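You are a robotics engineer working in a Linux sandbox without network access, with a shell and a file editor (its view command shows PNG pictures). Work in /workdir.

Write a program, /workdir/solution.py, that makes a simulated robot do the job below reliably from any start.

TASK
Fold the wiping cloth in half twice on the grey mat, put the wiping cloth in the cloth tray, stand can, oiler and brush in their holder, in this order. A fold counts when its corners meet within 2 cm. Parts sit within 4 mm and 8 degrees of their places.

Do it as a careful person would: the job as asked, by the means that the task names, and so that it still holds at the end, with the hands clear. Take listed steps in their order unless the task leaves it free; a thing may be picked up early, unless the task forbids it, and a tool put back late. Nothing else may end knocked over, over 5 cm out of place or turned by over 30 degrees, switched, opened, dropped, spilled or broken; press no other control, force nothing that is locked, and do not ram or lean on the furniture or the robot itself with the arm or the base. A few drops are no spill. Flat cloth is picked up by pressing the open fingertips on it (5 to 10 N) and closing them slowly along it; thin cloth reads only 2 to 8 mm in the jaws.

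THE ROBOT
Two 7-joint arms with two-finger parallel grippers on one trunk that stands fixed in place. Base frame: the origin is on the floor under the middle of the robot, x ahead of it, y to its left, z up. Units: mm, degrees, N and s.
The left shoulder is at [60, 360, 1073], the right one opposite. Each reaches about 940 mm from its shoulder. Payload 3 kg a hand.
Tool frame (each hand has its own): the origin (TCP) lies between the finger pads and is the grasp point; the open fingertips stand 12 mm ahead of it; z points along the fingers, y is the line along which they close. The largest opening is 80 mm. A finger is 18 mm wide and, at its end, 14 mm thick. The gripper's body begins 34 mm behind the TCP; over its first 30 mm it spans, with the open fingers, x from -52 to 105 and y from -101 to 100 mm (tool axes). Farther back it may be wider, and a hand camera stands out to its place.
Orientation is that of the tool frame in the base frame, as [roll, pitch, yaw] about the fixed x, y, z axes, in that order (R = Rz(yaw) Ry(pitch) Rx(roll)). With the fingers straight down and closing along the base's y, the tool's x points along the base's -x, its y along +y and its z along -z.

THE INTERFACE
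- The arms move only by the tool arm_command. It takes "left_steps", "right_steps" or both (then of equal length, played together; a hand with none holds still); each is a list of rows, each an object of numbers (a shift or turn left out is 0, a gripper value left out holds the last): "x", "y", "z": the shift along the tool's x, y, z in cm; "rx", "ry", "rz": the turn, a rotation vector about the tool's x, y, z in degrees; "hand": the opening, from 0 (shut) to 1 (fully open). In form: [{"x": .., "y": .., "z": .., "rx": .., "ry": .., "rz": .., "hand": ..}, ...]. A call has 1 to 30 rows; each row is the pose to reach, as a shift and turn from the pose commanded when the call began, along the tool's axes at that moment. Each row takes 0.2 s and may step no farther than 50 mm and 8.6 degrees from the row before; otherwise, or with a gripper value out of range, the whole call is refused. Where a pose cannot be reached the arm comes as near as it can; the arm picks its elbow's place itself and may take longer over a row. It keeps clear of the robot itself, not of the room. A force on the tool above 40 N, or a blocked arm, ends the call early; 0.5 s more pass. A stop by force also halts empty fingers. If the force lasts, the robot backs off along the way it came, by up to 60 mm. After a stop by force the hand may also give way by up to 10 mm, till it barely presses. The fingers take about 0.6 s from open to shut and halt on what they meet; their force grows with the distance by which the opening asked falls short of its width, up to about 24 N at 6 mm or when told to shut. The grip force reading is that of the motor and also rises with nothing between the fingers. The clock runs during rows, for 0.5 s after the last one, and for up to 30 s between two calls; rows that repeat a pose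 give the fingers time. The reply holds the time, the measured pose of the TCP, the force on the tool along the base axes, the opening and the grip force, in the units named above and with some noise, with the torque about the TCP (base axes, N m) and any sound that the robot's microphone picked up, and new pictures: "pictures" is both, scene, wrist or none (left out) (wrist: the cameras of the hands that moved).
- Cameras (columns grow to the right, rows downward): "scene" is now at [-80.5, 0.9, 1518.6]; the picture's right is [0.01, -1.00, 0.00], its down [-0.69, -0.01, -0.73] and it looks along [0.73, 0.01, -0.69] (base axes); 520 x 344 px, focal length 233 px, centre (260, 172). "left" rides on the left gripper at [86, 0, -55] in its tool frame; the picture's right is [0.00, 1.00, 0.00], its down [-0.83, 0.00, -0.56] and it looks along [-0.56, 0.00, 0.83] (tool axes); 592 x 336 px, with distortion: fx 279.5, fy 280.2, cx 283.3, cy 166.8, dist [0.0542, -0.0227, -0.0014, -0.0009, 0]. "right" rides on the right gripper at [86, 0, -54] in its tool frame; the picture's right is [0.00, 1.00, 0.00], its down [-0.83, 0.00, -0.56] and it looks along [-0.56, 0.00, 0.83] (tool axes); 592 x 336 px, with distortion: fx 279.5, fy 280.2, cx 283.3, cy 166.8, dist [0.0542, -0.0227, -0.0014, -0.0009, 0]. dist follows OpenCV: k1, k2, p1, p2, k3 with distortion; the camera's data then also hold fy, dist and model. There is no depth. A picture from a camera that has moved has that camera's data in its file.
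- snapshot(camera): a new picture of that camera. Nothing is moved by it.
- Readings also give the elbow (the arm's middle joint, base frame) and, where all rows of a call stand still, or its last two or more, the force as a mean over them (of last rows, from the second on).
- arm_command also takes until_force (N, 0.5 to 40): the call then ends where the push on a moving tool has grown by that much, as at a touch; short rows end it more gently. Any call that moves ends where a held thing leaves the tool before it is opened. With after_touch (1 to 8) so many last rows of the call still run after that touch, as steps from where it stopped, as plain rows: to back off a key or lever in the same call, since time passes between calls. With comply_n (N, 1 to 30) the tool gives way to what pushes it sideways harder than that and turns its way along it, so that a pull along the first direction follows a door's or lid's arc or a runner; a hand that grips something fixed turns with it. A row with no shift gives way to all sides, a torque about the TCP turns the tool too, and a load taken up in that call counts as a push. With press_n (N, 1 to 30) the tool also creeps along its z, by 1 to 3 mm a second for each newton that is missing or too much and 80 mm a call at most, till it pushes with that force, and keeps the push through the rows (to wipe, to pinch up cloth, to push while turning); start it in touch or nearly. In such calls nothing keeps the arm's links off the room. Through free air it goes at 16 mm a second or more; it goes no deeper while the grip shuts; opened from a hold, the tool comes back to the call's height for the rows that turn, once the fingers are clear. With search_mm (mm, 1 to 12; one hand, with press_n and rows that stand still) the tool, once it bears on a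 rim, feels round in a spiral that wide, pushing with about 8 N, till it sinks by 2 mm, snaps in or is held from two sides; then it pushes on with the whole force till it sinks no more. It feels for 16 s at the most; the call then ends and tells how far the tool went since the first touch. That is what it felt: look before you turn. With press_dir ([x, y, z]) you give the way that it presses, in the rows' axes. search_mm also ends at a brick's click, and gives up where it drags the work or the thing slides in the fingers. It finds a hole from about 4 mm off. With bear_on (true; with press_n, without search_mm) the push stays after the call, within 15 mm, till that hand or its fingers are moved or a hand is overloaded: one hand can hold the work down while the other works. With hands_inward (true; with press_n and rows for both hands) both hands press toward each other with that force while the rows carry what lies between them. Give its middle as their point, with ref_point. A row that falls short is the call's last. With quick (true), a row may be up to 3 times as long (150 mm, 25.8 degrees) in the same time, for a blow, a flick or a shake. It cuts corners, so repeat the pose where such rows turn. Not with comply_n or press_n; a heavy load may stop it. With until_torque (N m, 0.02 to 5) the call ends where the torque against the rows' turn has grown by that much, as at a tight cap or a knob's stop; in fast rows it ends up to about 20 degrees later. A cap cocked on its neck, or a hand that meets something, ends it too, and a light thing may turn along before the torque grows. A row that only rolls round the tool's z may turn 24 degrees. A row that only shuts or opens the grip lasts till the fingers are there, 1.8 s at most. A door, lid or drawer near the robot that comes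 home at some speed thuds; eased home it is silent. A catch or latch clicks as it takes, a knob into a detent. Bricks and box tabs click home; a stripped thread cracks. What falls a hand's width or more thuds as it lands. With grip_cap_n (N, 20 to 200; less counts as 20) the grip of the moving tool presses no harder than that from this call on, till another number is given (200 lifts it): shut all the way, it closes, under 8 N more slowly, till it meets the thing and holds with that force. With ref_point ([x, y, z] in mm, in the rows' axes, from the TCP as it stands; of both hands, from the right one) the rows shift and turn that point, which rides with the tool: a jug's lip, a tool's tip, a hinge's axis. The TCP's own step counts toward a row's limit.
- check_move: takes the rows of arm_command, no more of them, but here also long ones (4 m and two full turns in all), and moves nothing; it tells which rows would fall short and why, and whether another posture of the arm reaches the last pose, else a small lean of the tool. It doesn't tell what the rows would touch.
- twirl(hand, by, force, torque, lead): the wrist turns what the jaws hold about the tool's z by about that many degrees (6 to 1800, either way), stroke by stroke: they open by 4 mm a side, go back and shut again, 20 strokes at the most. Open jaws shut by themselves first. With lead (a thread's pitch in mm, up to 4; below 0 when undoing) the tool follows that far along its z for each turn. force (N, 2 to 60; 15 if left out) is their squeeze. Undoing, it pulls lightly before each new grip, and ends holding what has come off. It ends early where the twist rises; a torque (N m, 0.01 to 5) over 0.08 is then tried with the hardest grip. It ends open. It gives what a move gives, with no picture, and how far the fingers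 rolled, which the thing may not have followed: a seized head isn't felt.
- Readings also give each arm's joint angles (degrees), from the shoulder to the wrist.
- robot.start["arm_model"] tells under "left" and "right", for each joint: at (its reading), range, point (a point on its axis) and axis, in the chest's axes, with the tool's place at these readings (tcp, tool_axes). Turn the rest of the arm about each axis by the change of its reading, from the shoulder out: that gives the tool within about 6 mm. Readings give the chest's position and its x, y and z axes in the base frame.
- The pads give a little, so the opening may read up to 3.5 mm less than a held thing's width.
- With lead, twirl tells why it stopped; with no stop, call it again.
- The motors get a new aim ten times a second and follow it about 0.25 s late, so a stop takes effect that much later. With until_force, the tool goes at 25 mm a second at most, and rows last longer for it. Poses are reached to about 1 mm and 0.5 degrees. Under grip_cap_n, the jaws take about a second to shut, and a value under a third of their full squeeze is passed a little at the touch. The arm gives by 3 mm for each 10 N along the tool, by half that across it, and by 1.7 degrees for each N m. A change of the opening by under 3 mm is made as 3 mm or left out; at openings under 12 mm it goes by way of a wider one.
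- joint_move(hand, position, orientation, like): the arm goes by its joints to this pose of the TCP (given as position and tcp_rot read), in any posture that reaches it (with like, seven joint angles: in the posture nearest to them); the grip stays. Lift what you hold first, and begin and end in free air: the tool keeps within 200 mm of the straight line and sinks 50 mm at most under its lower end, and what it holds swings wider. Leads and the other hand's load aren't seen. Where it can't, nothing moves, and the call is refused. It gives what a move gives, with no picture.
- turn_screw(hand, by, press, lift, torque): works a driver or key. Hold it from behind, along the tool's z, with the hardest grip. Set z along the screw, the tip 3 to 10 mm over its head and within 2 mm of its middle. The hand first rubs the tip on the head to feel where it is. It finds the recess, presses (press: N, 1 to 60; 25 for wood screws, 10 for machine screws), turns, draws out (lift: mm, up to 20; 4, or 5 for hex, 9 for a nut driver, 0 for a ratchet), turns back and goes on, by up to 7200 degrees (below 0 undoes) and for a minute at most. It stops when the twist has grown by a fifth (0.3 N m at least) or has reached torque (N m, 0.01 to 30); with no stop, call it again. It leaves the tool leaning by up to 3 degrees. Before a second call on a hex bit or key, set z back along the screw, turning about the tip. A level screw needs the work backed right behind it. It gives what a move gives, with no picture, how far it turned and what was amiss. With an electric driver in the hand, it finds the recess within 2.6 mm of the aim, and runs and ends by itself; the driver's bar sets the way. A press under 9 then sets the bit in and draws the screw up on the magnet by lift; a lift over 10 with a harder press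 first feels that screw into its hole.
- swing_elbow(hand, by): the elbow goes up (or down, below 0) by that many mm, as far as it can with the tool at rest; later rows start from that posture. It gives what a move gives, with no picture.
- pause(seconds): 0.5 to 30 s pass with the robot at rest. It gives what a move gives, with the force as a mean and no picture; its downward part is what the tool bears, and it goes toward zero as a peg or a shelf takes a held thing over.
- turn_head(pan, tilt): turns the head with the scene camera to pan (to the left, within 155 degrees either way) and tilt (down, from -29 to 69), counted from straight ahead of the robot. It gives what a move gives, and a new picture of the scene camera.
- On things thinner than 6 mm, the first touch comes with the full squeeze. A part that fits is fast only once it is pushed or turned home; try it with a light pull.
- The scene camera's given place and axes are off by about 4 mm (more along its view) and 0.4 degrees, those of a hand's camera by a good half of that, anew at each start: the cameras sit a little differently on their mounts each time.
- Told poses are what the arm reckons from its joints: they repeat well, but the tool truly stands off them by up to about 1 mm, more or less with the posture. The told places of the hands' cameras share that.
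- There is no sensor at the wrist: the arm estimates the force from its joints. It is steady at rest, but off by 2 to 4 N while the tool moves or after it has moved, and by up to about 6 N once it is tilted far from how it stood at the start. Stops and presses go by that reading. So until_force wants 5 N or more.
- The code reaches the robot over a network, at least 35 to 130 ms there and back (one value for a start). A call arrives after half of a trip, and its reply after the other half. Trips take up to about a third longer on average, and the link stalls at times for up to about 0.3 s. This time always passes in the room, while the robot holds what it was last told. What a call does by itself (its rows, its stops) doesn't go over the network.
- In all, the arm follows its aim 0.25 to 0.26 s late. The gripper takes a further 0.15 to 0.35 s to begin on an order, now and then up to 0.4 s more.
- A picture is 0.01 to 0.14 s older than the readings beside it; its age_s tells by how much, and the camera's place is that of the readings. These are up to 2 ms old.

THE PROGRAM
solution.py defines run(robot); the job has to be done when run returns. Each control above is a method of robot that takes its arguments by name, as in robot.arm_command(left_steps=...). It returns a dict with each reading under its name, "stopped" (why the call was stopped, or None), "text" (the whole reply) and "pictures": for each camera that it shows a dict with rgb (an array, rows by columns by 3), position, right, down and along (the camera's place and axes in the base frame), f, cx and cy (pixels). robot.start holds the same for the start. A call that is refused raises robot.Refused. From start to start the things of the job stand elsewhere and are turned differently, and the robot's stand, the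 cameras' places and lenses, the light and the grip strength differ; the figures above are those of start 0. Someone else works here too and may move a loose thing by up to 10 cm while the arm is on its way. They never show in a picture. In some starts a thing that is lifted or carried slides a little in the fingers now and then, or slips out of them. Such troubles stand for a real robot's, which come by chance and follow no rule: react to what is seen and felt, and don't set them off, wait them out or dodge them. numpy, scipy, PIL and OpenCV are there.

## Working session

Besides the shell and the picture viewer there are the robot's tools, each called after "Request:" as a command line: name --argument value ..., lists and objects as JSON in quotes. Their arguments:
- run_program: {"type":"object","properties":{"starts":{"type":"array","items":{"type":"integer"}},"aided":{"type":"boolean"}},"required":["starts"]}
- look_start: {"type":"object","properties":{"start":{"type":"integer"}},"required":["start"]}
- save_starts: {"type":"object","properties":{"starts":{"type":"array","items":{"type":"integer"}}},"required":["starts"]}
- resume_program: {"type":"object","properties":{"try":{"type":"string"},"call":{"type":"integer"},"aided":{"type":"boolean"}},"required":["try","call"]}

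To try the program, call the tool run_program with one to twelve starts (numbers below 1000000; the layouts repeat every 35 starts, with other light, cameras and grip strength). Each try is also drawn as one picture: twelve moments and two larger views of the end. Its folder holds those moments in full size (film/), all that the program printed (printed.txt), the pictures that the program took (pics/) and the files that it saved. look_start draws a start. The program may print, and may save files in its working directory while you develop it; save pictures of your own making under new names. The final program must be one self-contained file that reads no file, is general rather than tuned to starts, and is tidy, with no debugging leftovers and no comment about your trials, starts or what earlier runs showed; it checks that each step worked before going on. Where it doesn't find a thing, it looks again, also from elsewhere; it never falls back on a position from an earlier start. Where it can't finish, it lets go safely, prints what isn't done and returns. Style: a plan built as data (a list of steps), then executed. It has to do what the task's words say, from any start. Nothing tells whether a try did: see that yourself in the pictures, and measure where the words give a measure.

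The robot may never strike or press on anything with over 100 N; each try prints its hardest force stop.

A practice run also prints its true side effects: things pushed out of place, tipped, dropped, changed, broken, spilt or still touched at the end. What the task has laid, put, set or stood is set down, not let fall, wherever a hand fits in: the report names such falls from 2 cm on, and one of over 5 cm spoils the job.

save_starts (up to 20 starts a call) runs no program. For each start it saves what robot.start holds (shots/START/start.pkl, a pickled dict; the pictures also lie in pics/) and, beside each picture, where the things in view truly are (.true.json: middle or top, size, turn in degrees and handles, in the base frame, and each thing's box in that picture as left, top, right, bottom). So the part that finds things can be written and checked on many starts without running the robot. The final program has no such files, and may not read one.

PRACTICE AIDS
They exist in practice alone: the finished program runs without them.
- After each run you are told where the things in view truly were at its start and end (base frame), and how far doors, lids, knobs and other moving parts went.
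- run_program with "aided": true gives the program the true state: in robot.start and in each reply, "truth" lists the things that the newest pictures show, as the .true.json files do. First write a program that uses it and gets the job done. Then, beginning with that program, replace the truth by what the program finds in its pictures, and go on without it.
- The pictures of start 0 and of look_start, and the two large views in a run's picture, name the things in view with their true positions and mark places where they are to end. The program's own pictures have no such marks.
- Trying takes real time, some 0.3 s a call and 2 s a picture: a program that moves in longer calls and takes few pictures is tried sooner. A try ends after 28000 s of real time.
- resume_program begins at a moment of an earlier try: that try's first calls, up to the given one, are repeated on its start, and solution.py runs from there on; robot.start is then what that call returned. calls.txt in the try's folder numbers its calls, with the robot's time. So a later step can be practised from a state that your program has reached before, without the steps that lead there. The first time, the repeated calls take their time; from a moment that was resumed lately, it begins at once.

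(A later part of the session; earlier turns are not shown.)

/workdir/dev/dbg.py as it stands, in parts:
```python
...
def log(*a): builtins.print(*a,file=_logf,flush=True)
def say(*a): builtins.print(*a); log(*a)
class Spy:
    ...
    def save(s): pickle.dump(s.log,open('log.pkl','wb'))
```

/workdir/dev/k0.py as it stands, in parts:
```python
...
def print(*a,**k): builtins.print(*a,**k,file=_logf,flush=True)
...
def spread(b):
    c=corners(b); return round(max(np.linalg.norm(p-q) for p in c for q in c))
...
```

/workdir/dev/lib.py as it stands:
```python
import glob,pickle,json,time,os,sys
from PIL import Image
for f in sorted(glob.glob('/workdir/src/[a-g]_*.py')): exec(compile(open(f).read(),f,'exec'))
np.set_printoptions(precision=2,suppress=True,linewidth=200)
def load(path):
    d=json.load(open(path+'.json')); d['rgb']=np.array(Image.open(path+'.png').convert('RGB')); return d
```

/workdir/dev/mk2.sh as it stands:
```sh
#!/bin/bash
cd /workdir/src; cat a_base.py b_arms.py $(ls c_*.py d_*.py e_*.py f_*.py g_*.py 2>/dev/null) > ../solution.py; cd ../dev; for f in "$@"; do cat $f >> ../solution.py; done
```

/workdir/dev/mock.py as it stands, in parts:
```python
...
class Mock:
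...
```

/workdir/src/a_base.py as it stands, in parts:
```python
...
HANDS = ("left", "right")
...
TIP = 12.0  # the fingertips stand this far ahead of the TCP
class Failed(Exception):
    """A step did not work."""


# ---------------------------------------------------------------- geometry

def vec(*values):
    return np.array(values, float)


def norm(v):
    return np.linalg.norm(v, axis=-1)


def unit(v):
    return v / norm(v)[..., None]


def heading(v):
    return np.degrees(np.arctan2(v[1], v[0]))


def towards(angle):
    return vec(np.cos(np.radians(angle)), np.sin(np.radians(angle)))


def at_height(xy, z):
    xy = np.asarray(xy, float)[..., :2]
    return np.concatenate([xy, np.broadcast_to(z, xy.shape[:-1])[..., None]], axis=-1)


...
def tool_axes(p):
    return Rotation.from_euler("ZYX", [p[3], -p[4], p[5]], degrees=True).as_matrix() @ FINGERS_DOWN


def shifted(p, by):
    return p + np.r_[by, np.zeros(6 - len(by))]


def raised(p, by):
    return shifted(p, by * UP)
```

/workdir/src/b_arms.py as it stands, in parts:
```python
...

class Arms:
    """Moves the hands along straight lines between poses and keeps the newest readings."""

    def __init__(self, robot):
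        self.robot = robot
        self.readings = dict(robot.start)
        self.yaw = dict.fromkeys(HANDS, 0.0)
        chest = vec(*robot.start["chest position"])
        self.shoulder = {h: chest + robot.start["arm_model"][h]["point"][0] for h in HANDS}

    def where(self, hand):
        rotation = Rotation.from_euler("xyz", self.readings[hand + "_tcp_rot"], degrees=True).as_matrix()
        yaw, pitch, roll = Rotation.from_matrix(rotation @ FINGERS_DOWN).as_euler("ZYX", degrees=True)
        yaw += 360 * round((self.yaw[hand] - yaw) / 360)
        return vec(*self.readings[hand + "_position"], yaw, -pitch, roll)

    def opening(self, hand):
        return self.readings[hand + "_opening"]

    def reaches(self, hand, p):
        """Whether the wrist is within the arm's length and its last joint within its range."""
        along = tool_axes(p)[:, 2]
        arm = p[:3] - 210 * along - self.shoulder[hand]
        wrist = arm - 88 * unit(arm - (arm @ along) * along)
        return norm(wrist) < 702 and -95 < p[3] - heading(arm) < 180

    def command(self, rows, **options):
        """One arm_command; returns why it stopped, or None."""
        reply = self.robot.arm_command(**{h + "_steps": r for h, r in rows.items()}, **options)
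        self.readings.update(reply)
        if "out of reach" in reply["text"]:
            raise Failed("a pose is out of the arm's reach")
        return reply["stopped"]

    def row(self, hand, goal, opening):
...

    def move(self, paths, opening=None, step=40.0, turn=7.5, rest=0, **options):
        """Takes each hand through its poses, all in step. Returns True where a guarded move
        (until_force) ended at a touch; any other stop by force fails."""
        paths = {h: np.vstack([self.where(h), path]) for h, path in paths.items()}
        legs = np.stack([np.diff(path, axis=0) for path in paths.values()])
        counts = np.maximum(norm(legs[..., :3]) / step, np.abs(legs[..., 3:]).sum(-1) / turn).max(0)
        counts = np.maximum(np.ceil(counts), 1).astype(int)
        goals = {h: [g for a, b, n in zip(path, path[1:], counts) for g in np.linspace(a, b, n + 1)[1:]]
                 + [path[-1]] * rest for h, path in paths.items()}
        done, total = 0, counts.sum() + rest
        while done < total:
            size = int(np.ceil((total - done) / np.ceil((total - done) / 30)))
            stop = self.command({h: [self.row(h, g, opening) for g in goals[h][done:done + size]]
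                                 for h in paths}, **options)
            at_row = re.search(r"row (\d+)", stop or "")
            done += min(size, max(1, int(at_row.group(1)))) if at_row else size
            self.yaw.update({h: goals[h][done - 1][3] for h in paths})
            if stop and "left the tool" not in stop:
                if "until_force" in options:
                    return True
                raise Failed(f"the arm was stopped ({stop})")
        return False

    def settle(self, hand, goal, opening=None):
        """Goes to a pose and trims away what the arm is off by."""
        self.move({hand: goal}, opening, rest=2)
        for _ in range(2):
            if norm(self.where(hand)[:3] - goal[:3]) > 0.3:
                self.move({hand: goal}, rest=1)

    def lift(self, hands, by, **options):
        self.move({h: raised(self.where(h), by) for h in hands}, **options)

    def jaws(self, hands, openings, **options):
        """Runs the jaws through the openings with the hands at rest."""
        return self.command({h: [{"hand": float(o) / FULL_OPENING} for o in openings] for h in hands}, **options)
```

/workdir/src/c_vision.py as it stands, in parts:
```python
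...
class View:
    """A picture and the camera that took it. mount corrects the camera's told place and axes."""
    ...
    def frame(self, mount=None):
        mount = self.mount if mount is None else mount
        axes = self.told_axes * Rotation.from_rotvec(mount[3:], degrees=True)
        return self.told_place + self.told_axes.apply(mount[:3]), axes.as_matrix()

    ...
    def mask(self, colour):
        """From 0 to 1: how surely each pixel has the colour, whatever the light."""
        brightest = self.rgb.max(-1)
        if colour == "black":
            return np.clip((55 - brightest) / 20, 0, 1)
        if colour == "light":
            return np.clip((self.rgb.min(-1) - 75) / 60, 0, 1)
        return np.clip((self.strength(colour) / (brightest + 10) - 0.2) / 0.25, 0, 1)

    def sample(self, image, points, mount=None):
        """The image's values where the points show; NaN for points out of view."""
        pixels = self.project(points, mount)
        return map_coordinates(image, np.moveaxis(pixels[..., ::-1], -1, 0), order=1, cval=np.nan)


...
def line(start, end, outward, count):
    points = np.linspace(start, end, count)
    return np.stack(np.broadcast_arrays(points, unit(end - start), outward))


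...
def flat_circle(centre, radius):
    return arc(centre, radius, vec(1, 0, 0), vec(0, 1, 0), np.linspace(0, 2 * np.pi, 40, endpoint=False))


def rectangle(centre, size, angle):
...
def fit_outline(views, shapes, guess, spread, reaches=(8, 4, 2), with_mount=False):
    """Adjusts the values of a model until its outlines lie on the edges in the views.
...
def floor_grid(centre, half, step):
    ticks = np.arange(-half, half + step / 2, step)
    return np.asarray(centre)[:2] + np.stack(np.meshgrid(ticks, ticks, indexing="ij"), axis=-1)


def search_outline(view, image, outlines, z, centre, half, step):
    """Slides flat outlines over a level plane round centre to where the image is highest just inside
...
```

View /workdir/pics/m.png

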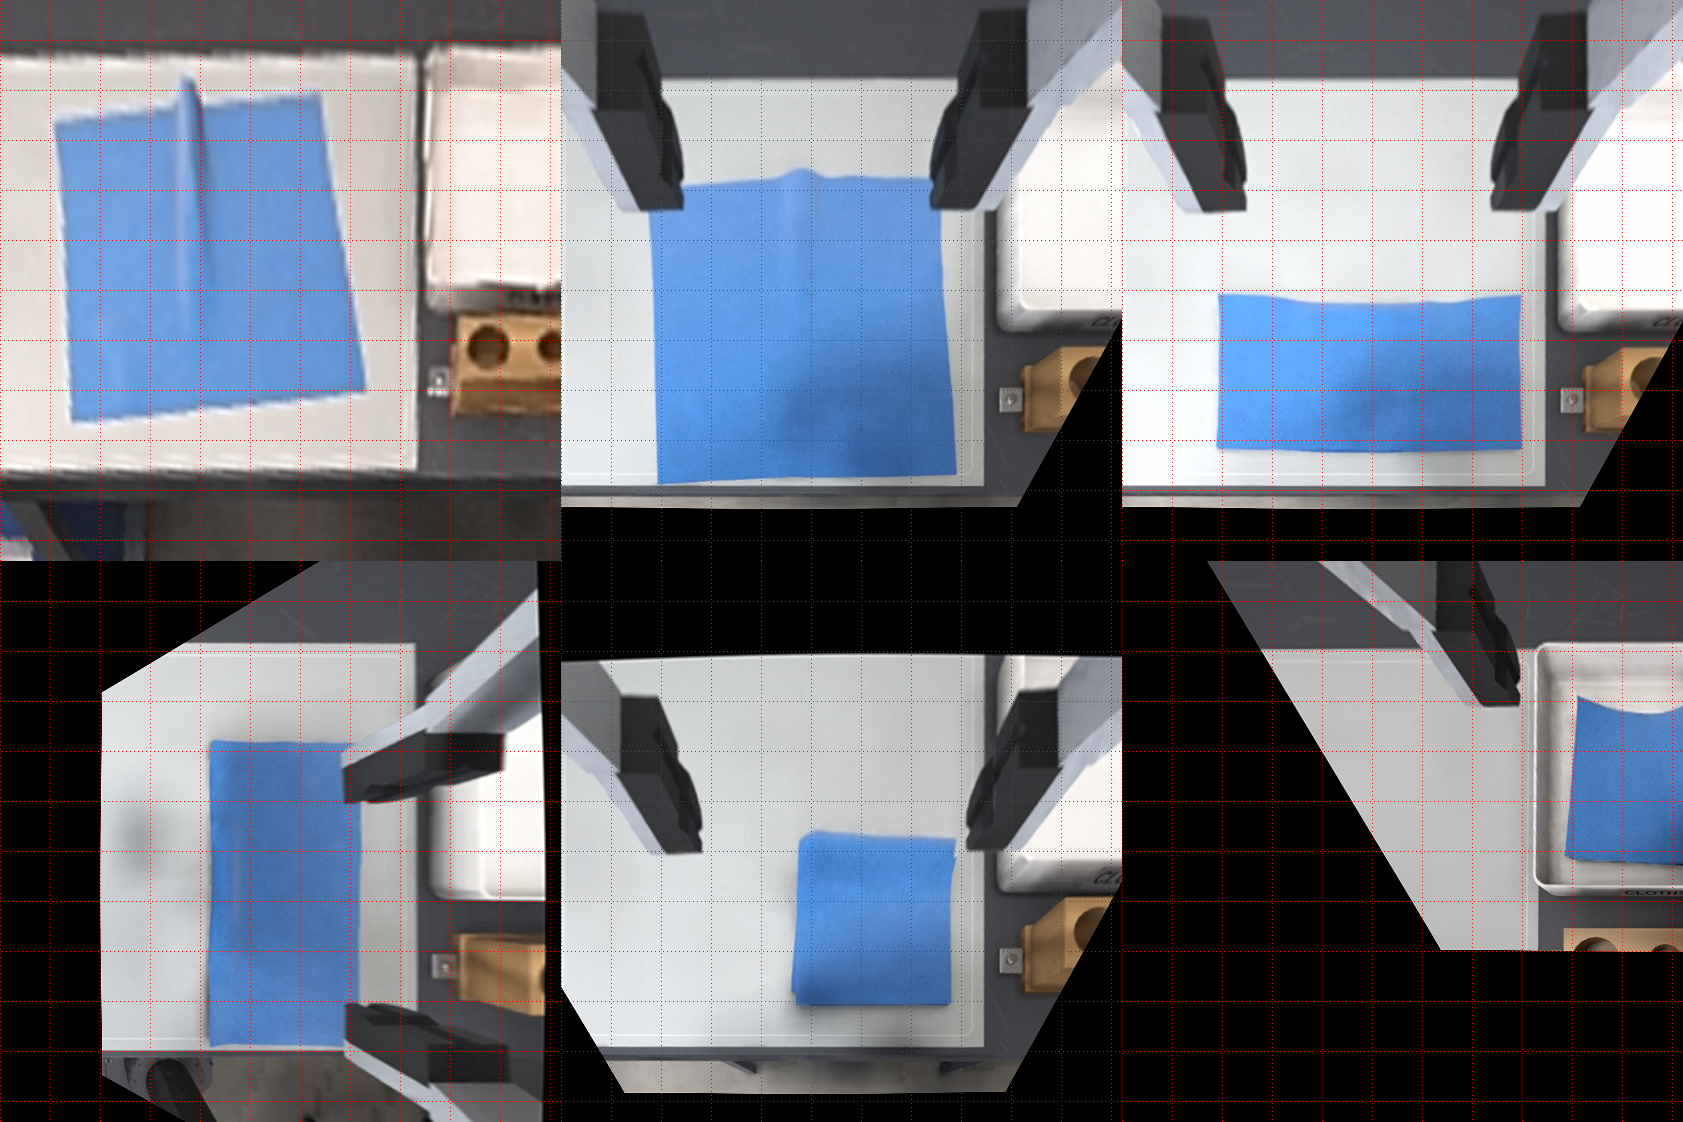

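```bash
cd /workdir/src; python3 - <<'E'
s=open('b_arms.py').read()
a=s.index('    def reaches'); b=s.index('    def command')
s=s[:a]+'''    def reaches(self, hand, p):
        """Whether the wrist is within the arm's length and its last joint within its range."""
        along = tool_axes(p)[:, 2]
        arm = p[:3] - 210 * along - self.shoulder[hand]
        wrist = arm - 88 * unit(arm - (arm @ along) * along)
        return norm(wrist) < 702 and -95 < (heading(arm) - p[3]) * SIDE[hand] < 180

'''+s[b:]
a=s.index('    def move'); b=s.index('    def settle')
s=s[:a]+'''    def move(self, paths, opening=None, step=40.0, turn=7.5, rest=0, **options):
        """Takes each hand through its poses, all in step. Returns True where a guarded move
        (until_force) ended at a touch; any other stop by force fails."""
        hands = list(paths)
        goals = np.stack([np.atleast_2d(paths[h]) for h in hands], axis=1)
        goals = [*goals, *[goals[-1]] * rest]
        while goals:
            goals = in_steps([np.array([self.where(h) for h in hands]), *goals], step, turn)
            size = int(np.ceil(len(goals) / np.ceil(len(goals) / 30)))
            stop = self.command({h: [self.row(h, g[i], opening) for g in goals[:size]]
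                                 for i, h in enumerate(hands)}, **options)
            at_row = re.search(r"row (\\d+)", stop or "")
            done = int(np.clip(int(at_row.group(1)), 1, size)) if at_row else size
            self.yaw.update(zip(hands, goals[done - 1][:, 3]))
            goals = goals[done:]
            if stop and "left the tool" in stop:
                if self.carrying and self.opening(self.carrying) < 3:
                    raise Slipped("it slipped out of the fingers")
            elif stop and "until_force" in options:
                return True
            elif stop:
                raise Failed(f"the arm was stopped ({stop})")
        return False

'''+s[b:]
s=s.replace('''class Arms:''','''def in_steps(goals, step, turn):
    """The poses after the first, with more put between so that no step is too long."""
    result = []
    for a, b in zip(goals, goals[1:]):
        count = max(norm((b - a)[:, :3]).max() / step, abs(b - a)[:, 3:].sum(-1).max() / turn)
        result.extend(np.linspace(a, b, max(1, int(np.ceil(count - 0.04))) + 1)[1:])
    return result


class Arms:''').replace('''        self.yaw = dict''','''        self.carrying = None  # the hand that carries a tool
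        self.yaw = dict''')
open('b_arms.py','w').write(s)
s=open('a_base.py').read()
s=s.replace('''UP = np''','''SIDE = {"left": 1, "right": -1}
UP = np''').replace('''    """A step did not work."""
''','''    """A step did not work."""


class Slipped(Failed):
    """A carried tool left the fingers."""
''')
open('a_base.py','w').write(s)
E
cat > d_tools.py <<'E'

# ---------------------------------------------------------------- the three tools

@dataclass(frozen=True)
class Tool:
    """A round tool that stands on its foot. Its place is a pair: the foot's middle and the axis."""
    name: str
    profile: tuple  # (height, radius) from the foot up
    bands: tuple    # (from, to, colour); the first band has the colour that marks the tool
    grip: float     # height at which the fingers take it
    hole: float     # radius of its hole in the holder

    @property
    def length(self):
        return self.profile[-1][0]

    @property
    def colour(self):
        return self.bands[0][2]

    def radius(self, height):
        return np.interp(height, *zip(*self.profile))

    def surface(self, foot, axis=UP):
        heights = np.linspace(0, self.length, 14)[:, None, None]
        a = unit(np.cross(axis, vec(1, 0, 0) if abs(axis[0]) < 0.7 else vec(0, 1, 0)))
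        rim = arc(0, 1, a, np.cross(axis, a), np.linspace(0, 2 * np.pi, 12, endpoint=False))[0]
        return (foot + heights * axis + self.radius(heights) * rim).reshape(-1, 3)

    def outline(self, foot, axis, camera):
        """The borders of its marking colour as seen from a camera."""
        side = unit(np.cross(axis, camera - foot))
        near = np.cross(side, axis)
        distance, level = (camera - foot) @ near, (camera - foot) @ axis
        parts = []
        for low, high, colour in self.bands:
            if colour != self.colour:
                continue
            radius = self.radius((low + high) / 2)
            graze = min(radius / distance, 0.9)
            for sign in (-1, 1):
                out = graze * near + sign * np.sqrt(1 - graze ** 2) * side
                parts.append(line(foot + (low + 3) * axis + radius * out, foot + (high - 3) * axis + radius * out,
                                  out, int(high - low) // 3))
            for height, sign in ((low, -1), (high, 1)):
                face_shows = height in (0, self.length) and sign * (level - height) > 0
                parts.append(arc(foot + height * axis, radius, -near if face_shows else near, side,
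                                 np.linspace(-1, 1, 13), sign * axis))
        return np.hstack(parts)

    def likeness(self, views, feet, axes):
        """For many places at once: how well the colours in the views fit the tool standing there."""
        total = 0
        for view in views:
            side = unit(np.cross(axes, view.frame()[0] - feet))[:, None]
            near = np.cross(side, axes[:, None])
            marked = view.mask(self.colour)
            for low, high, colour in self.bands:
                heights = np.linspace(low + 3, high - 3, max(2, int(high - low) // 15))[:, None]
                middle, radius = feet[:, None] + heights * axes[:, None], self.radius(heights)
                mask = marked if colour == self.colour else (view.mask(colour) - marked) / 2
                for sign in (-1, 1):
                    score = np.nan_to_num(view.sample(mask, middle + radius * (0.8 * near + sign * 0.6 * side)))
                    score -= np.nan_to_num(view.sample(marked, middle + sign * (radius + 4) * side)) / 2
                    total = total + score.sum(1) / (2 * len(views))
        return total / sum(max(2, int(high - low) // 15) * (1 if colour == self.colour else 0.5)
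                           for low, high, colour in self.bands)


CAN = Tool("can", ((0, 20), (88, 20), (95, 17.5), (125, 17.5)),
           ((0, 88, "red"), (88, 95, "light"), (95, 125, "red")), 110, 21)
OILER = Tool("oiler", ((0, 14), (60, 14), (70, 8), (82, 8), (83, 3), (104, 1)),
             ((26, 56, "green"), (0, 26, "light"), (56, 68, "light"), (70, 82, "green")), 83, 15)
BRUSH = Tool("brush", ((0, 10), (70, 10), (71, 8.5), (88, 8.5), (110, 11), (118, 10)),
             ((0, 70, "yellow"), (88, 118, "black")), 89, 11)
TOOLS = (CAN, OILER, BRUSH)


def fit_tool(tool, views, foot, axis, spread, reaches=(8, 4, 2)):
    """Refines a tool's place. spread: how far its grip point may be off along x, y, z, and its tilt."""
    def place(v):
        turned = Rotation.from_rotvec(v[3:], degrees=True).apply(axis)
        return v[:3] - tool.grip * turned, turned

    values, share = fit_outline(views, lambda v, camera: {tool.colour: tool.outline(*place(v), camera)},
                                np.r_[foot + tool.grip * axis, 0, 0, 0], vec(*spread, spread[3], spread[3]), reaches)
    return (*place(values), share)


def search_tool(tool, views, region):
    """Looks for a tool in any posture whose marking colour shows at some of the region's points."""
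    votes = sum(np.nan_to_num(v.sample(v.mask(tool.colour), region)) > 0.5 for v in views)
    if votes.max() < 2:
        return None
    spots = region[votes >= max(2, np.percentile(votes[votes >= 2], 70))]
    spots = spots[np.linspace(0, len(spots) - 1, 250).astype(int)]
    postures = np.array([UP] + [np.r_[towards(a) * np.cos(e), np.sin(e)]
                                for e in np.radians([-20, 0, 20, 40, 65]) for a in range(0, 360, 12)])
    axes = np.tile(postures, (len(spots), 1))
    feet = np.repeat(spots, len(postures), axis=0) - np.mean(tool.bands[0][:2]) * axes
    best = tool.likeness(views, feet, axes).argmax()
    foot, axis, share = fit_tool(tool, views, feet[best], axes[best], (20, 20, 20, 20), (10, 7, 4, 2))
    return (foot, axis) if share > 0.5 and tool.likeness(views, foot[None], axis[None])[0] > 0.35 else None


# The hand as boxes in its tool frame: (x from, to, half width in y, z from, to).
HAND_BOXES = ((-21, 21, 102, -100, -34), (-53, 0, 18, -82, -46), (20, 70, 10, -95, -55),
              (66, 106, 18, -75, -36), (-60, 60, 60, -230, -95))


def room(p, opening, points):
    """The least distance between the hand at a pose and any of the points."""
    fingers = ((-10, 10, opening / 2 + 14, -8, TIP), (-11, 11, opening / 2 + 26, -34, -8))
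    local = (points - p[:3]) @ tool_axes(p)
    least = np.inf
    for x0, x1, half, z0, z1 in HAND_BOXES + fingers:
        outside = np.maximum(vec(x0, -half, z0) - local, local - vec(x1, half, z1))
        least = min(least, norm(np.maximum(outside, 0)).min())
    return least

E
cat > ../dev/t2.py <<'E'
from lib import *
N={'can':'cleaner can','oiler':'oiler','brush':'dusting brush'}
g=floor_grid((760,-200),240,5); region=np.vstack([at_height(g,z).reshape(-1,3) for z in range(748,850,6)])
for k in range(12):
    L=pickle.load(open(f'../runs/017_start{k}/log.pkl','rb')); m=np.zeros(6)
    vs=[View(r['pictures']['right'],m) for n,r in L[1:3]]; T={t['name']:t for n,r in L[:3] for t in r['truth']}
    out=[]
    for t in TOOLS:
        t0=time.time(); r=search_tool(t,vs,region)
        if r is None: out.append('none'); continue
        f,a=r; out.append(f"{f-[*T[N[t.name]]['centre'][:2],740]} {np.degrees(np.arccos(a[2])):.1f} {fit_tool(t,vs,f,a,(9,9,9,9),(2,))[2]:.2f} {t.likeness(vs,f[None],a[None])[0]:.2f}")
    print(k,*out,round(time.time()-t0,1),sep=' | ')
E
cd ../dev; python3 t2.py
```

```text
0 | [-4.36 -2.88  3.16] 0.7 0.72 0.70 | [-1.44 -4.4   2.61] 3.1 0.70 0.51 | [-2.11 -4.06  6.26] 1.7 0.78 0.83 | 1.6
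1 | [-0.1   0.31  2.58] 0.2 0.85 0.79 | [ 1.53 -2.24  2.92] 2.4 0.63 0.69 | [ 1.26 -1.04  1.61] 1.0 0.94 0.77 | 1.4
2 | [-3.05  0.7  -8.71] 0.1 0.82 0.73 | [-1.64 -1.26 -8.23] 0.5 0.76 0.79 | [-0.32 -1.72 -9.98] 0.6 0.94 0.96 | 1.3
3 | none | [ 1.7  -3.11  4.23] 3.6 0.74 0.71 | [-0.67 -2.21  2.88] 0.6 0.94 0.95 | 1.5
4 | [ 0.19 -0.06  1.22] 0.2 0.82 0.80 | [ 0.56 -1.6   2.74] 2.2 0.72 0.70 | [ 0.28 -0.44  1.32] 0.7 0.97 0.96 | 1.4
5 | [-2.72 -0.35  2.74] 0.2 0.77 0.75 | [-1.56 -1.99  3.48] 0.8 0.68 0.81 | [-1.38 -0.39  3.22] 0.2 0.92 0.84 | 1.7
6 | [2.97 2.4  3.06] 0.1 0.85 0.85 | [2.79 0.66 3.94] 3.5 0.72 0.82 | [1.76 1.31 2.84] 1.1 0.94 0.85 | 1.4
7 | [ 1.29 -0.62  0.51] 0.3 0.80 0.78 | none | [1.19 0.24 0.66] 0.9 0.93 0.92 | 1.4
8 | [-0.15 -0.72  3.16] 0.3 0.85 0.85 | [ 0.19 -1.46  4.39] 1.9 0.66 0.86 | [-0.63 -1.2   1.89] 0.8 0.88 0.86 | 1.4
9 | [-2.41  0.77 -1.95] 0.4 0.85 0.87 | [-0.49 -0.56 -1.35] 1.5 0.69 0.77 | [-0.58  0.77 -3.4 ] 0.4 0.95 0.87 | 2.0
10 | [-1.9  -2.7   2.22] 0.5 0.76 0.76 | none | [ 0.26 -2.    1.42] 0.4 0.95 0.85 | 1.5
11 | [ 0.21 -1.68 -5.02] 0.3 0.75 0.78 | none | [ 1.77 -1.3  -2.54] 0.6 0.97 0.78 | 2.4
```

```bash
cd /workdir/src; cat > e_job.py <<'E'

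# ---------------------------------------------------------------- what is known of the bench

BENCH_HEIGHT = 740.0  # the usual height of a bench; the hands' cameras measure it
MAT_SIZE = (405.0, 435.0)
TRAY_SIZE, TRAY_HEIGHT = (220.0, 220.0), 30.0
HOLDER_SIZE, HOLDER_HEIGHT, HOLE_DEPTH = (60.0, 160.0), 36.0, 30.0
CLEAR = 165.0  # a TCP this far over the bench passes over everything on it
CAMERA = vec(86, 0, -55)  # a hand's camera in its tool frame ...
SIGHT = vec(-0.415, 0, 0.91)  # ... and the middle of what it sees past the fingers
MOUNT_SPREAD = (1.0, 1.0, 1.0, 0.1, 0.1, 0.1)


@dataclass
class Patch:
    """A level rectangle."""
    centre: np.ndarray
    angle: float
    size: tuple

    def spot(self, x, y):
        return self.centre + x * towards(self.angle) + y * towards(self.angle + 90)

    def local(self, points):
        return (points[..., :2] - self.centre) @ np.transpose([towards(self.angle), towards(self.angle + 90)])

    def margin(self, points):
        """How far inside the points are; below zero outside."""
        return (vec(*self.size) / 2 - abs(self.local(points))).min(-1)

    def block(self, top):
        return at_height([self.spot(x, y) for x in np.arange(-0.5, 0.51, 0.1) * self.size[0]
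                          for y in np.arange(-0.5, 0.51, 0.05) * self.size[1]], top)


class Job:
    """The robot and what it has found so far."""

    def __init__(self, robot):
        self.robot = robot
        self.arms = Arms(robot)
        self.mounts = {h: np.zeros(6) for h in HANDS}
        self.z = BENCH_HEIGHT
        self.mat = self.tray = self.holder = None
        self.holes = {}   # tool: middle of its hole
        self.places = {}  # tool: (foot, axis)
        self.homes = []   # where tools have stood on the bench

    def scene(self, pan, tilt):
        return View(self.robot.turn_head(pan=pan, tilt=tilt)["pictures"]["scene"])

    def picture(self, hand):
        return View(self.robot.snapshot(camera=hand)["pictures"][hand], self.mounts[hand])

    def travel(self, goals, opening=None, rest=0):
        """Takes hands up, across and down to their goals."""
        paths = {}
        for hand, goal in goals.items():
            here = self.arms.where(hand)
            paths[hand] = [raised(p, max(0, self.z + CLEAR - p[2])) for p in (here, goal)] + [goal]
        self.arms.move(paths, opening, rest=rest)

    def park(self, *hands):
        self.travel({h: pose(self.arms.shoulder[h][:2] + (390, 70 * SIDE[h]), self.z + 310) for h in hands})

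    def look(self, hand, target, yaw, lean, distance):
        """A picture of a point from that distance, or from as near to that pose as the arm reaches."""
        goal = pose((0, 0), 0, yaw, lean)
        goal[:3] = target - tool_axes(goal) @ (CAMERA + distance * SIGHT)
        goal[2] = max(goal[2], self.z + CLEAR)
        back = unit(self.arms.shoulder[hand][:2] - goal[:2])
        for pull in range(0, 400, 10):
            if self.arms.reaches(hand, shifted(goal, pull * back)):
                self.travel({hand: shifted(goal, pull * back)}, rest=2)
                return self.picture(hand)
        raise Failed("no pose to look from")


# ---------------------------------------------------------------- steps: the survey

def survey_bench(job):
    """Rough places of mat, tray and holder from the head's camera."""
    job.park(*HANDS)
    wanted = {"mat": ("light", MAT_SIZE, 0, 6), "tray": ("light", TRAY_SIZE, TRAY_HEIGHT, 5),
              "holder": ("wood", HOLDER_SIZE, HOLDER_HEIGHT - 6, 5)}
    for pan, tilt in ((0, 45), (-20, 50), (20, 50)):
        view = job.scene(pan, tilt)
        for name, (colour, size, height, step) in list(wanted.items()):
            angles = np.arange(-42, 43, 6)
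            centre, k, contrast = search_outline(view, view.mask(colour), [rectangle(0, size, a) for a in angles],
                                                 job.z + height, (750, 0), 360, step)
            if contrast > 0.25:
                setattr(job, name, Patch(centre, angles[k], size))
                del wanted[name]
        if not wanted:
            return
    raise Failed("cannot see the " + " or the ".join(wanted))


def measure_mat(job):
    """Measures the mat from several sides, and with it the bench's height and the left camera's mount."""
    mat = job.mat
    views = [job.look("left", at_height(mat.spot(x, y), job.z), mat.angle + yaw, lean, distance)
             for x, y, yaw, lean, distance in ((-40, 0, 0, -10, 450), (-130, -130, 65, 10, 330), (-130, -130, 0, 20, 330),
                                               (-150, -100, -165, -20, 350), (-60, -80, -90, 0, 380))]
    values, share = fit_outline(views, lambda v, _: {"light": rectangle(v[:3], v[4:6], v[3])},
                                np.r_[mat.centre, job.z, mat.angle, mat.size, np.zeros(6)],
                                np.r_[[30] * 6, MOUNT_SPREAD], (36, 20, 8, 4, 2), with_mount=True)
    if share < 0.6:
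        raise Failed("cannot make out the mat's edges")
    job.mat, job.z = Patch(values[:2], values[3], tuple(values[4:6])), values[2]
    job.mounts["left"][:] = values[-6:]


def measure_holder(job):
    """Measures the holes from several sides, and with them the right camera's mount."""
    top = job.z + HOLDER_HEIGHT
    first = job.look("right", at_height(job.holder.centre, top), 0, -5, 300)
    found = [search_outline(first, -np.log(first.rgb[..., 0] + 10), [flat_circle(0, t.hole)], top,
                            job.holder.centre, 100, 1) for t in TOOLS]
    holes = np.array([centre for centre, _, _ in found])
    views = [first] + [job.look("right", at_height(holes.mean(0), top), yaw, lean, distance)
                       for yaw, lean, distance in ((-60, 10, 250), (0, 20, 220), (90, 20, 220), (170, -20, 230))]

    def rims(v, _):
        return {"shade": np.hstack([flat_circle(np.r_[v[2 * i:2 * i + 2], v[6]], t.hole) for i, t in enumerate(TOOLS)])}

    values, share = fit_outline(views, rims, np.r_[holes.ravel(), top, np.zeros(6)],
                                np.r_[[30] * 6, 0.5, MOUNT_SPREAD], (7, 4, 2), with_mount=True)
    if share < 0.7:
        raise Failed("cannot make out the holder's holes")
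    holes = values[:6].reshape(3, 2)
    job.holes = dict(zip(TOOLS, at_height(holes, values[6])))
    job.holder = Patch(0.53 * holes[0] + 0.47 * holes[2], heading(holes[0] - holes[2]) - 90, HOLDER_SIZE)
    job.mounts["right"][:] = values[-6:]


def measure_tray(job):
    for yaw in (0, 50):
        tray, rim = job.tray, job.z + TRAY_HEIGHT
        view = job.look("right", at_height(tray.centre, rim), yaw, -10, 420)
        angles = np.arange(-44, 45, 2)
        centre, k, contrast = search_outline(view, np.maximum(view.mask("light"), view.mask("blue")),
                                             [rectangle(0, TRAY_SIZE, a) for a in angles], rim, tray.centre, 130, 3)
        if contrast > 0.3:
            job.tray = Patch(centre, angles[k], TRAY_SIZE)
            return
    raise Failed("cannot make out the tray")

E
cat > g_stand.py <<'E'

# ---------------------------------------------------------------- steps: the tools

def obstacles(job, tool):
    others = [t.surface(*place) for t, place in job.places.items() if t is not tool]
    return np.vstack([job.tray.block(job.z + TRAY_HEIGHT + 4), job.holder.block(job.z + HOLDER_HEIGHT), *others])


def upright(axis):
    return axis[2] > np.cos(np.radians(6))


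def in_its_hole(job, tool):
    foot, axis = job.places[tool]
    return axis[2] > np.cos(np.radians(8)) and norm(foot - job.holes[tool] + HOLE_DEPTH * UP) < 8


def glance(job, tool, pan):
    """Where on the bench the head's camera sees most of the tool's colour."""
    job.park("right")
    view = job.scene(pan, 48)
    spots = at_height(floor_grid(job.holder.spot(120, 0), 330, 5).reshape(-1, 2), job.z + 35)
    return spots[np.nan_to_num(view.sample(cv2.blur(view.mask(tool.colour), (3, 3)), spots)).argmax()]


def find_tools(job, wanted):
    """Looks over the loose tools from three sides until each of the wanted ones is seen."""
    missing = list(wanted)
    for attempt in range(6):
        known = attempt == 0 and all(t in job.places for t in missing)
        spots = [job.places[t][0] if known else glance(job, t, -20 + 15 * (attempt % 2)) for t in missing[:1]]
        spots += [job.places[t][0] for t in missing[1:] if t in job.places]
        target = at_height(np.mean(spots, axis=0), job.z + 45)
        views = [job.look("right", target, yaw + 25 * (attempt % 3), lean, 360)
                 for yaw, lean in ((70, 0), (0, 0), (-70, 10))]
        region = np.vstack([at_height(floor_grid(target, 260, 6).reshape(-1, 2), job.z + h) for h in range(8, 130, 7)])
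        for tool in list(missing):
            place = search_tool(tool, views, region)
            if place is None:
                continue
            if upright(place[1]):
                level = min((0, HOLDER_HEIGHT - HOLE_DEPTH, HOLDER_HEIGHT), key=lambda h: abs(job.z + h - place[0][2]))
                place = fit_tool(tool, views, at_height(place[0], job.z + level), UP, (20, 20, 0.5, 0.01), (4, 2))[:2]
                if level == 0 and tool not in job.places:
                    job.homes.append(place[0])
            job.places[tool] = place
            missing.remove(tool)
        if not missing:
            return
    if wanted[0] in missing:
        raise Failed(f"cannot find the {wanted[0].name}")


def still_there(job, tool):
    """Checks the tool's place in a new picture from where the hand is, and refines it."""
    view = job.picture("right")
    foot, axis = job.places[tool]
    new_foot, new_axis, share = fit_tool(tool, [view], foot, axis, (5, 5, 0.05, 0.01), (6, 3, 1.5))
    if share < 0.45 or norm(new_foot - foot) > 5:
        return False
    job.places[tool] = new_foot, new_axis
    return True


def wide_opening(tool):
    return 2 * tool.radius(tool.grip) + 18


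def choose_grip(job, tool):
    """The reachable grip on a standing tool that leaves the most room round the hand."""
    point = job.places[tool][0] + tool.grip * UP
    points = obstacles(job, tool)
    grips = [pose(point, point[2], yaw, lean) for yaw in range(-90, 181, 15) for lean in (10, 20, 30)]
    grips = [p for p in grips if job.arms.reaches("right", p) and job.arms.reaches("right", raised(p, 140))]
    best = max(grips, default=None,
               key=lambda p: min(room(p, wide_opening(tool), points), 18) - abs(p[3] - 30) / 40 - abs(p[4] - 20) / 4)
    if best is None or room(best, wide_opening(tool), points) < 2:
        raise Failed(f"no room to grip the {tool.name}")
    return best


def close_on(job, tool):
    arms = job.arms
    width = 2 * tool.radius(tool.grip)
    arms.jaws(["right"], [*np.arange(arms.opening("right") - 4, width - 8, -4), 0, 0, 0])
    if abs(arms.opening("right") - width) > 6:
        arms.jaws(["right"], [wide_opening(tool)] * 3)
        return False
    arms.carrying = "right"
    return True


def release(job, tool):
    arms = job.arms
    arms.carrying = None
    held = arms.opening("right")
    arms.jaws(["right"], [held + 3.5, held + 3.5, held + 7, held + 11, held + 15, held + 15])
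    arms.lift(["right"], tool.length - tool.grip + 30, step=12, rest=2)


def pick_up(job, tool):
    """Grips the standing tool. False where it has moved meanwhile or the jaws miss it."""
    arms, grip = job.arms, choose_grip(job, tool)

    def over_it(height):
        return pose(job.places[tool][0], grip[2] + height, *grip[3:])

    job.travel({"right": over_it(tool.length - tool.grip + 25)}, wide_opening(tool), rest=2)
    if not still_there(job, tool) or arms.move({"right": over_it(3)}, step=10, until_force=8):
        return False
    arms.move({"right": over_it(0)}, rest=2)
    if not still_there(job, tool):
        return False
    arms.settle("right", over_it(0))
    return close_on(job, tool)


class Hold:
    """How a standing tool sits in the right hand."""

    def __init__(self, job, tool):
        self.job, self.tool = job, tool
        self.set(*job.places[tool])

    def set(self, foot, axis):
        hand = self.job.arms.where("right")
        self.foot, self.axis = (foot - hand[:3]) @ tool_axes(hand) * (1, 0, 1), axis @ tool_axes(hand)

    def check(self):
        """Takes in what a new picture shows of a slide or a turn in the fingers."""
        hand = self.job.arms.where("right")
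        foot, axis = hand[:3] + tool_axes(hand) @ self.foot, tool_axes(hand) @ self.axis
        view = self.job.picture("right")
        fits = [fit_tool(self.tool, [view], foot - slide * axis, axis, (1, 1, 10, 3), (8, 4, 1.5)) for slide in (0, 10)]
        foot, axis, share = max(fits, key=lambda fit: fit[2])
        if share > 0.5:
            self.set(foot, axis)

    def pose(self, foot, yaw):
        """The hand's pose that has the tool upright with its foot at that point."""
        p = pose((0, 0), 0, yaw, np.degrees(np.arctan2(-self.axis[0], -self.axis[2])))
        return shifted(p, foot - tool_axes(p) @ self.foot)


def choose_route(job, hold, start, yaw):
    """A way for the tool's foot to the holder's free end: (point, yaw) pairs, low over the bare bench
    where there is room, and the yaw at the hole."""
    tool, hole = hold.tool, job.holes[hold.tool]
    points = obstacles(job, tool)
    end_yaw = max(range(-60, 151, 15), key=lambda a: -abs(a - yaw) / 30 + min(
        room(hold.pose(hole - HOLE_DEPTH * UP, a), wide_opening(tool), points), 14))

    def merit(route):
        knots = [np.array([[*foot, a, 0, 0]]) for foot, a in [*route, (hole + 8 * UP, end_yaw)]]
        least, over_tray, length = 14, 0, 0
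        for *foot, a, _, _ in (k[0] for k in in_steps(knots, 12, 12)):
            beside = points[points[:, 2] > foot[2] - 4]
            least = min(least, room(hold.pose(vec(*foot), a), wide_opening(tool) - 18, points),
                        norm(beside[:, :2] - foot[:2]).min(initial=99) - tool.radius(0))
            over_tray += job.tray.margin(vec(*foot)) > -tool.radius(0)
            length += 1
        return 10 * least - length - 2 * over_tray

    routes = []
    for height, side, (x, y) in itertools.product((10, 48, 140), (0, -30, 30), ((0, 0), (0, 45), (0, -45), (-45, 0))):
        z = max(job.z + height, start[2] + 10)
        gate = job.holder.spot(side, -job.holder.size[1] / 2 - tool.radius(0) - 22)
        via = (start[:2] + gate) / 2 + (x, y)
        routes.append([(at_height(start, z), yaw), (at_height(via, z), yaw), (at_height(gate, z), (yaw + end_yaw) / 2),
                       (at_height(gate, max(z, hole[2] + 10)), end_yaw)])
    return max(routes, key=merit), end_yaw


def insert(job, hold, yaw):
    """Lowers the held tool into its hole until it stands on the bottom."""
    arms, hole = job.arms, job.holes[hold.tool]
    for _ in range(3):
        arms.move({"right": hold.pose(hole + 7 * UP, yaw)}, step=15, rest=2)
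        hold.check()
        arms.settle("right", hold.pose(hole + 4 * UP, yaw))
        bottom = hold.pose(hole - HOLE_DEPTH * UP, yaw)
        arms.move({"right": raised(bottom, -8)}, step=4, until_force=5)
        if arms.where("right")[2] > bottom[2] + 3:
            down = [float(c) for c in -UP @ tool_axes(bottom)]
            arms.command({"right": [{}] * 3}, press_n=8, press_dir=down, search_mm=4)
        if arms.opening("right") < 3:
            raise Slipped("it slipped out of the fingers")
        if arms.where("right")[2] < bottom[2] + 12:
            return
        arms.move({"right": pose(arms.where("right"), bottom[2] + HOLE_DEPTH + 7, *bottom[3:])}, step=10)
    raise Failed(f"the {hold.tool.name} does not go into its hole")


def carry_to_hole(job, tool):
    arms, hold = job.arms, Hold(job, tool)
    route, yaw = choose_route(job, hold, job.places[tool][0], arms.where("right")[3])
    arms.move({"right": [hold.pose(*knot) for knot in route]}, step=15, turn=6, rest=2)
    hold.check()
    arms.move({"right": [hold.pose(*route[-1]), hold.pose(at_height(job.holes[tool], route[-1][0][2]), yaw)]}, step=15)
    insert(job, hold, yaw)
    release(job, tool)
    job.places[tool] = job.holes[tool] - HOLE_DEPTH * UP, UP


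def stand_in_holder(job, tool):
    for _ in range(8):
        find_tools(job, TOOLS[TOOLS.index(tool):])
        if in_its_hole(job, tool):
            return
        try:
            if not upright(job.places[tool][1]):
                stand_up(job, tool)
            elif pick_up(job, tool):
                return carry_to_hole(job, tool)
        except Slipped:
            job.arms.carrying = None
            job.places[tool] = at_height(job.arms.where("right"), job.z), UP
    raise Failed(f"the {tool.name} keeps getting away")


def stand_up(job, tool):
    raise Failed("lying")

E
cat > ../dev/e14.py <<'E'
NAMES={'can':'cleaner can','oiler':'oiler','brush':'dusting brush'}
def true_place(robot,t):
    T=robot.things[NAMES[t.name]]; return vec(*T['centre'])-t.length/2*UP,T['tilt']
def spy_on(job):
    G=globals(); robot=job.robot
    def wrap(name,after):
        f=G[name]
        def g(*a,**k):
            r=f(*a,**k); after(r,*a); return r
        G[name]=g
    def err(t):
        f,a=job.places[t]; tf,tt=true_place(robot,t); return f"{t.name} at {tf} tilt {tt} err {f-tf} {np.degrees(np.arccos(min(1,a[2]))):.1f}"
    wrap('find_tools',lambda r,j,w:[log('FIND',err(t)) for t in w if t in job.places])
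    wrap('still_there',lambda r,j,t:(log if r else say)('STILL',r,err(t)))
    wrap('choose_grip',lambda r,j,t:log('GRIP',r,room(r,wide_opening(t),obstacles(job,t))))
    wrap('choose_route',lambda r,*a:log('ROUTE',*[np.r_[p,y] for p,y in r[0]]))
    wrap('fit_outline',lambda r,*a:log('   fit',np.round(r[0],2).tolist(),round(r[1],2)) if len(r[0])>6 else log('   share',round(r[1],2)))
    c=Hold.check
    def check(s):
        f0=s.foot.copy(); c(s); h=job.arms.where('right'); tf,tt=true_place(robot,s.tool)
        log('HOLD',s.tool.name,'change',s.foot-f0,'err',h[:3]+tool_axes(h)@s.foot-tf,'true tilt',tt,'est',round(np.degrees(np.arccos(min(1,(tool_axes(h)@s.axis)[2]))),1))
    Hold.check=check
def run(robot):
    robot=Spy(robot); job=Job(robot)
    if robot.things: spy_on(job)
    try: trial(job)
    except Exception as e: log(traceback.format_exc()); say('ERROR',repr(e)[:150])
    robot.save()
def trial(job):
    survey_bench(job); log(job.mat,job.tray,job.holder)
    measure_mat(job); job.park('left'); measure_holder(job); measure_tray(job); log(job.mat,job.tray,job.holder)
    for t in TOOLS: stand_in_holder(job,t)
E
cd ../dev; cat > simcam.py <<'E'
E
rm simcam.py; ./mk2.sh dbg.py e14.py; python3 - <<'E'
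exec(open('/workdir/dev/lib.py').read())
for k in (0,3,8,20):
    s=pickle.load(open(f'/workdir/shots/{k}/start.pkl','rb'))
    class R:
        start=s
        def turn_head(self,**k): return {'pictures':{'scene':load('/workdir/runs/016_start2/pics/002_scene') if K==0 else s['pictures']['scene']}}
    K=k; j=Job(R()); j.park=lambda *a:None; t=time.time()
    try: survey_bench(j)
    except Failed as e: print(e)
    print(j.mat,j.tray,j.holder,time.time()-t)
    if j.holder: print([glance(j,t,0) for t in TOOLS])
E
```

```text
Patch(centre=array([768., 210.]), angle=np.int64(0), size=(405.0, 435.0)) Patch(centre=array([ 825., -140.]), angle=np.int64(0), size=(220.0, 220.0)) Patch(centre=array([ 615., -130.]), angle=np.int64(0), size=(60.0, 160.0)) 3.1711044311523438
[array([ 570., -255.,  775.]), array([ 655., -330.,  775.]), array([ 730., -315.,  775.])]
Patch(centre=array([768., 216.]), angle=np.int64(0), size=(405.0, 435.0)) Patch(centre=array([ 825., -125.]), angle=np.int64(0), size=(220.0, 220.0)) Patch(centre=array([ 625., -120.]), angle=np.int64(0), size=(60.0, 160.0)) 2.688464879989624
[array([ 570., -310.,  775.]), array([ 835., -315.,  775.]), array([ 710., -315.,  775.])]
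Patch(centre=array([768., -24.]), angle=np.int64(0), size=(405.0, 435.0)) Patch(centre=array([ 825., -130.]), angle=np.int64(0), size=(220.0, 220.0)) Patch(centre=array([ 620., -125.]), angle=np.int64(0), size=(60.0, 160.0)) 2.4184114933013916
[array([ 620., -290.,  775.]), array([ 805., -345.,  775.]), array([ 815., -290.,  775.])]
Patch(centre=array([774., 222.]), angle=np.int64(0), size=(405.0, 435.0)) Patch(centre=array([ 830., -125.]), angle=np.int64(0), size=(220.0, 220.0)) Patch(centre=array([ 625., -125.]), angle=np.int64(0), size=(60.0, 160.0)) 2.5879507064819336
[array([ 635., -335.,  775.]), array([ 685., -265.,  775.]), array([ 825., -280.,  775.])]
```

```bash
cd /workdir/src; python3 - <<'E'
s=open('c_vision.py').read()
s=s.replace('''        if colour == "light":
            return np.clip((self.rgb.min(-1) - 75) / 60, 0, 1)
''','''        if colour == "light":
            return np.clip((self.rgb[..., 2] - 85) / 50, 0, 1)
''')
open('c_vision.py','w').write(s)
s=open('e_job.py').read()
s=s.replace('''search_outline(view, np.maximum(view.mask("light"), view.mask("blue")),
                                             [rectangle(0, TRAY_SIZE, a) for a in angles], rim, tray.centre, 130, 3)''','''search_outline(view, view.mask("light"), [rectangle(0, TRAY_SIZE, a) for a in angles],
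                                             rim, tray.centre, 130, 3)''')
open('e_job.py','w').write(s)
E
cd ../dev; cat > t3.py <<'E'
from lib import *
so=search_outline
def so2(*a):
    r=so(*a); print(r[0],round(float(r[2]),2),end=' '); return r
import lib; lib.search_outline=so2
for k in range(0,35,3):
    s=pickle.load(open(f'/workdir/shots/{k}/start.pkl','rb'))
    class R:
        start=s
        def turn_head(self,**k): return {'pictures':{'scene':load('/workdir/runs/016_start2/pics/002_scene') if K==0 else s['pictures']['scene']}}
    K=k; j=Job(R()); j.park=lambda *a:None
    try: survey_bench(j)
    except Failed as e: print(e)
    print(k)
E
python3 t3.py; ./mk2.sh dbg.py e14.py
```

```text
[768. 210.] 0.68 [ 825. -140.] 0.8 [ 615. -130.] 0.61 0
[768. 222.] 0.69 [ 825. -125.] 0.71 [ 625. -120.] 0.61 3
[774. 216.] 0.98 [ 830. -130.] 0.98 [ 615. -125.] 0.69 6
[756. 210.] 0.77 [ 815. -135.] 0.89 [ 610. -130.] 0.61 9
[768. 216.] 0.63 [ 825. -130.] 0.62 [ 620. -130.] 0.62 12
[744. 204.] 0.63 [ 805. -145.] 0.94 [ 605. -140.] 0.64 15
[768. 210.] 0.65 [ 830. -135.] 0.64 [ 620. -130.] 0.62 18
[756. 210.] 0.48 [ 810. -135.] 0.79 [ 610. -130.] 0.66 21
[774. 210.] 0.9 [ 835. -135.] 0.95 [ 620. -130.] 0.56 24
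[774. 204.] 0.58 [ 835. -145.] 0.86 [ 630. -140.] 0.61 27
[768. 204.] 0.49 [ 825. -140.] 0.76 [ 615. -140.] 0.58 30
[762. 216.] 0.92 [ 815. -135.] 0.92 [ 610. -130.] 0.61 33
```

Request:
run_program --starts '[12,13]' --aided true

```text
start 12: the program ran to its end; ended at 10 s after 4 calls; force stops 0; side effects: none; picture: runs/018_start12/film.png
truly, at the start (base frame, mm): wiping cloth middle [765.0, 195.0, 742.0], its own corners [[604.0, 327.0, 741.0], [633.0, 33.0, 741.0], [926.0, 79.0, 741.0], [899.0, 343.0, 741.0]], 95% lying open; grey mat top [760.0, 200.0, 740.0], turned -90.0 degrees; cloth tray top [818.0, -135.0, 744.0], turned -90.0 degrees; cleaner can middle [626.0, -275.0, 802.0], turned -117.0 degrees; oiler middle [839.0, -296.0, 792.0], turned -81.0 degrees; dusting brush middle [744.0, -302.0, 799.0], turned -112.0 degrees
truly, at the end (base frame, mm): wiping cloth middle [765.0, 195.0, 742.0], its own corners [[604.0, 327.0, 741.0], [633.0, 33.0, 741.0], [926.0, 79.0, 741.0], [899.0, 343.0, 741.0]], 95% lying open; grey mat top [760.0, 200.0, 740.0], turned -90.0 degrees; cloth tray top [818.0, -135.0, 744.0], turned -90.0 degrees; cleaner can middle [626.0, -275.0, 802.0], turned -117.0 degrees; oiler middle [839.0, -296.0, 792.0], turned -81.0 degrees; dusting brush middle [744.0, -302.0, 799.0], turned -112.0 degrees
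ERROR Failed('no pose to look from')

start 13: the program ran to its end; ended at 9 s after 4 calls; force stops 0; side effects: none; picture: runs/018_start13/film.png
truly, at the start (base frame, mm): wiping cloth middle [765.0, 195.0, 742.0], its own corners [[604.0, 327.0, 741.0], [633.0, 33.0, 741.0], [926.0, 79.0, 741.0], [899.0, 343.0, 741.0]], 95% lying open; grey mat top [760.0, 200.0, 740.0], turned -90.0 degrees; cloth tray top [818.0, -135.0, 744.0], turned -90.0 degrees; cleaner can middle [667.0, -315.0, 802.0], turned -75.0 degrees; oiler middle [729.0, -295.0, 792.0], turned -84.0 degrees; dusting brush middle [820.0, -296.0, 799.0], turned -110.0 degrees
truly, at the end (base frame, mm): wiping cloth middle [765.0, 195.0, 742.0], its own corners [[604.0, 327.0, 741.0], [633.0, 33.0, 741.0], [926.0, 79.0, 741.0], [899.0, 343.0, 741.0]], 95% lying open; grey mat top [760.0, 200.0, 740.0], turned -90.0 degrees; cloth tray top [818.0, -135.0, 744.0], turned -90.0 degrees; cleaner can middle [667.0, -315.0, 802.0], turned -75.0 degrees; oiler middle [729.0, -295.0, 792.0], turned -84.0 degrees; dusting brush middle [820.0, -296.0, 799.0], turned -110.0 degrees
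ERROR Failed('no pose to look from')
```

```bash
cd /workdir/src; sed -i 's/return norm(wrist) < 702 and -95 < /return norm(wrist) < 702 and -105 < /' b_arms.py; sed -i 's/(-130, -130, 65, 10, 330)/(-130, -130, 50, 10, 330)/' e_job.py; cd ../dev; ./mk2.sh dbg.py e14.py; cat > t4.py <<'E'
from lib import *
import mock
r=mock.Mock(0); j=Job(r); j.picture=lambda h:print(j.arms.where(h)); j.mat=mat=Patch(vec(765,205),0,MAT_SIZE)
j.park(*HANDS)
for x, y, yaw, lean, distance in ((-40, 0, 0, -10, 450), (-130, -130, 50, 10, 330), (-130, -130, 0, 20, 330),(-150, -100, -165, -20, 350), (-60, -80, -90, 0, 380)):
    j.look("left", at_height(mat.spot(x, y), j.z), yaw, lean, distance)
for yaw, lean, distance in ((0,-5,300),(-60, 10, 250), (0, 20, 220), (90, 20, 220), (170, -20, 230)): j.look('right',vec(641,-140,776),yaw,lean,distance)
j.look('right',vec(818,-135,770),0,-10,420)
for x in (600,730,860):
  for yaw, lean in ((70, 0), (0, 0), (-70, 10)): j.look('right',vec(x,-300,785),yaw,lean,360)
E
python3 t4.py -q
```

```text
[ 687.34  205.   1106.61   -0.    -10.     -0.  ]
[575.37   3.93 972.73  50.    10.    -0.  ]
[503.23  75.   953.08  -0.    20.     0.  ]
[ 581.73   96.08 1007.87 -165.    -20.      0.  ]
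[ 705.   196.7 1030.8  -90.     0.     0. ]
[ 621.65 -140.    996.53   -0.     -5.     -0.  ]
[617.28 -98.92 942.8  -60.    10.    -0.  ]
[ 586.36 -140.    910.63   -0.     20.     -0.  ]
[ 641.   -194.64  910.63   90.     20.     -0.  ]
[ 597.77 -132.38  924.23  170.    -20.     -0.  ]
[ 730.54 -152.73 1107.56   -0.    -10.      0.  ]
[ 578.32 -359.58 1057.6    70.     -0.      0.  ]
[ 536.6 -300.  1057.6    0.    -0.    -0. ]
[ 562.46 -196.85 1042.45  -70.     10.      0.  ]
[ 708.32 -359.58 1057.6    70.     -0.      0.  ]
[ 666.6 -300.  1057.6   -0.    -0.     0. ]
[ 692.46 -196.85 1042.45  -70.     10.     -0.  ]
[ 818.32 -359.59 1057.6    70.     -0.      0.  ]
[ 796.6 -300.  1057.6   -0.    -0.    -0. ]
[ 812.68 -198.94 1042.45  -70.     10.     -0.  ]
```

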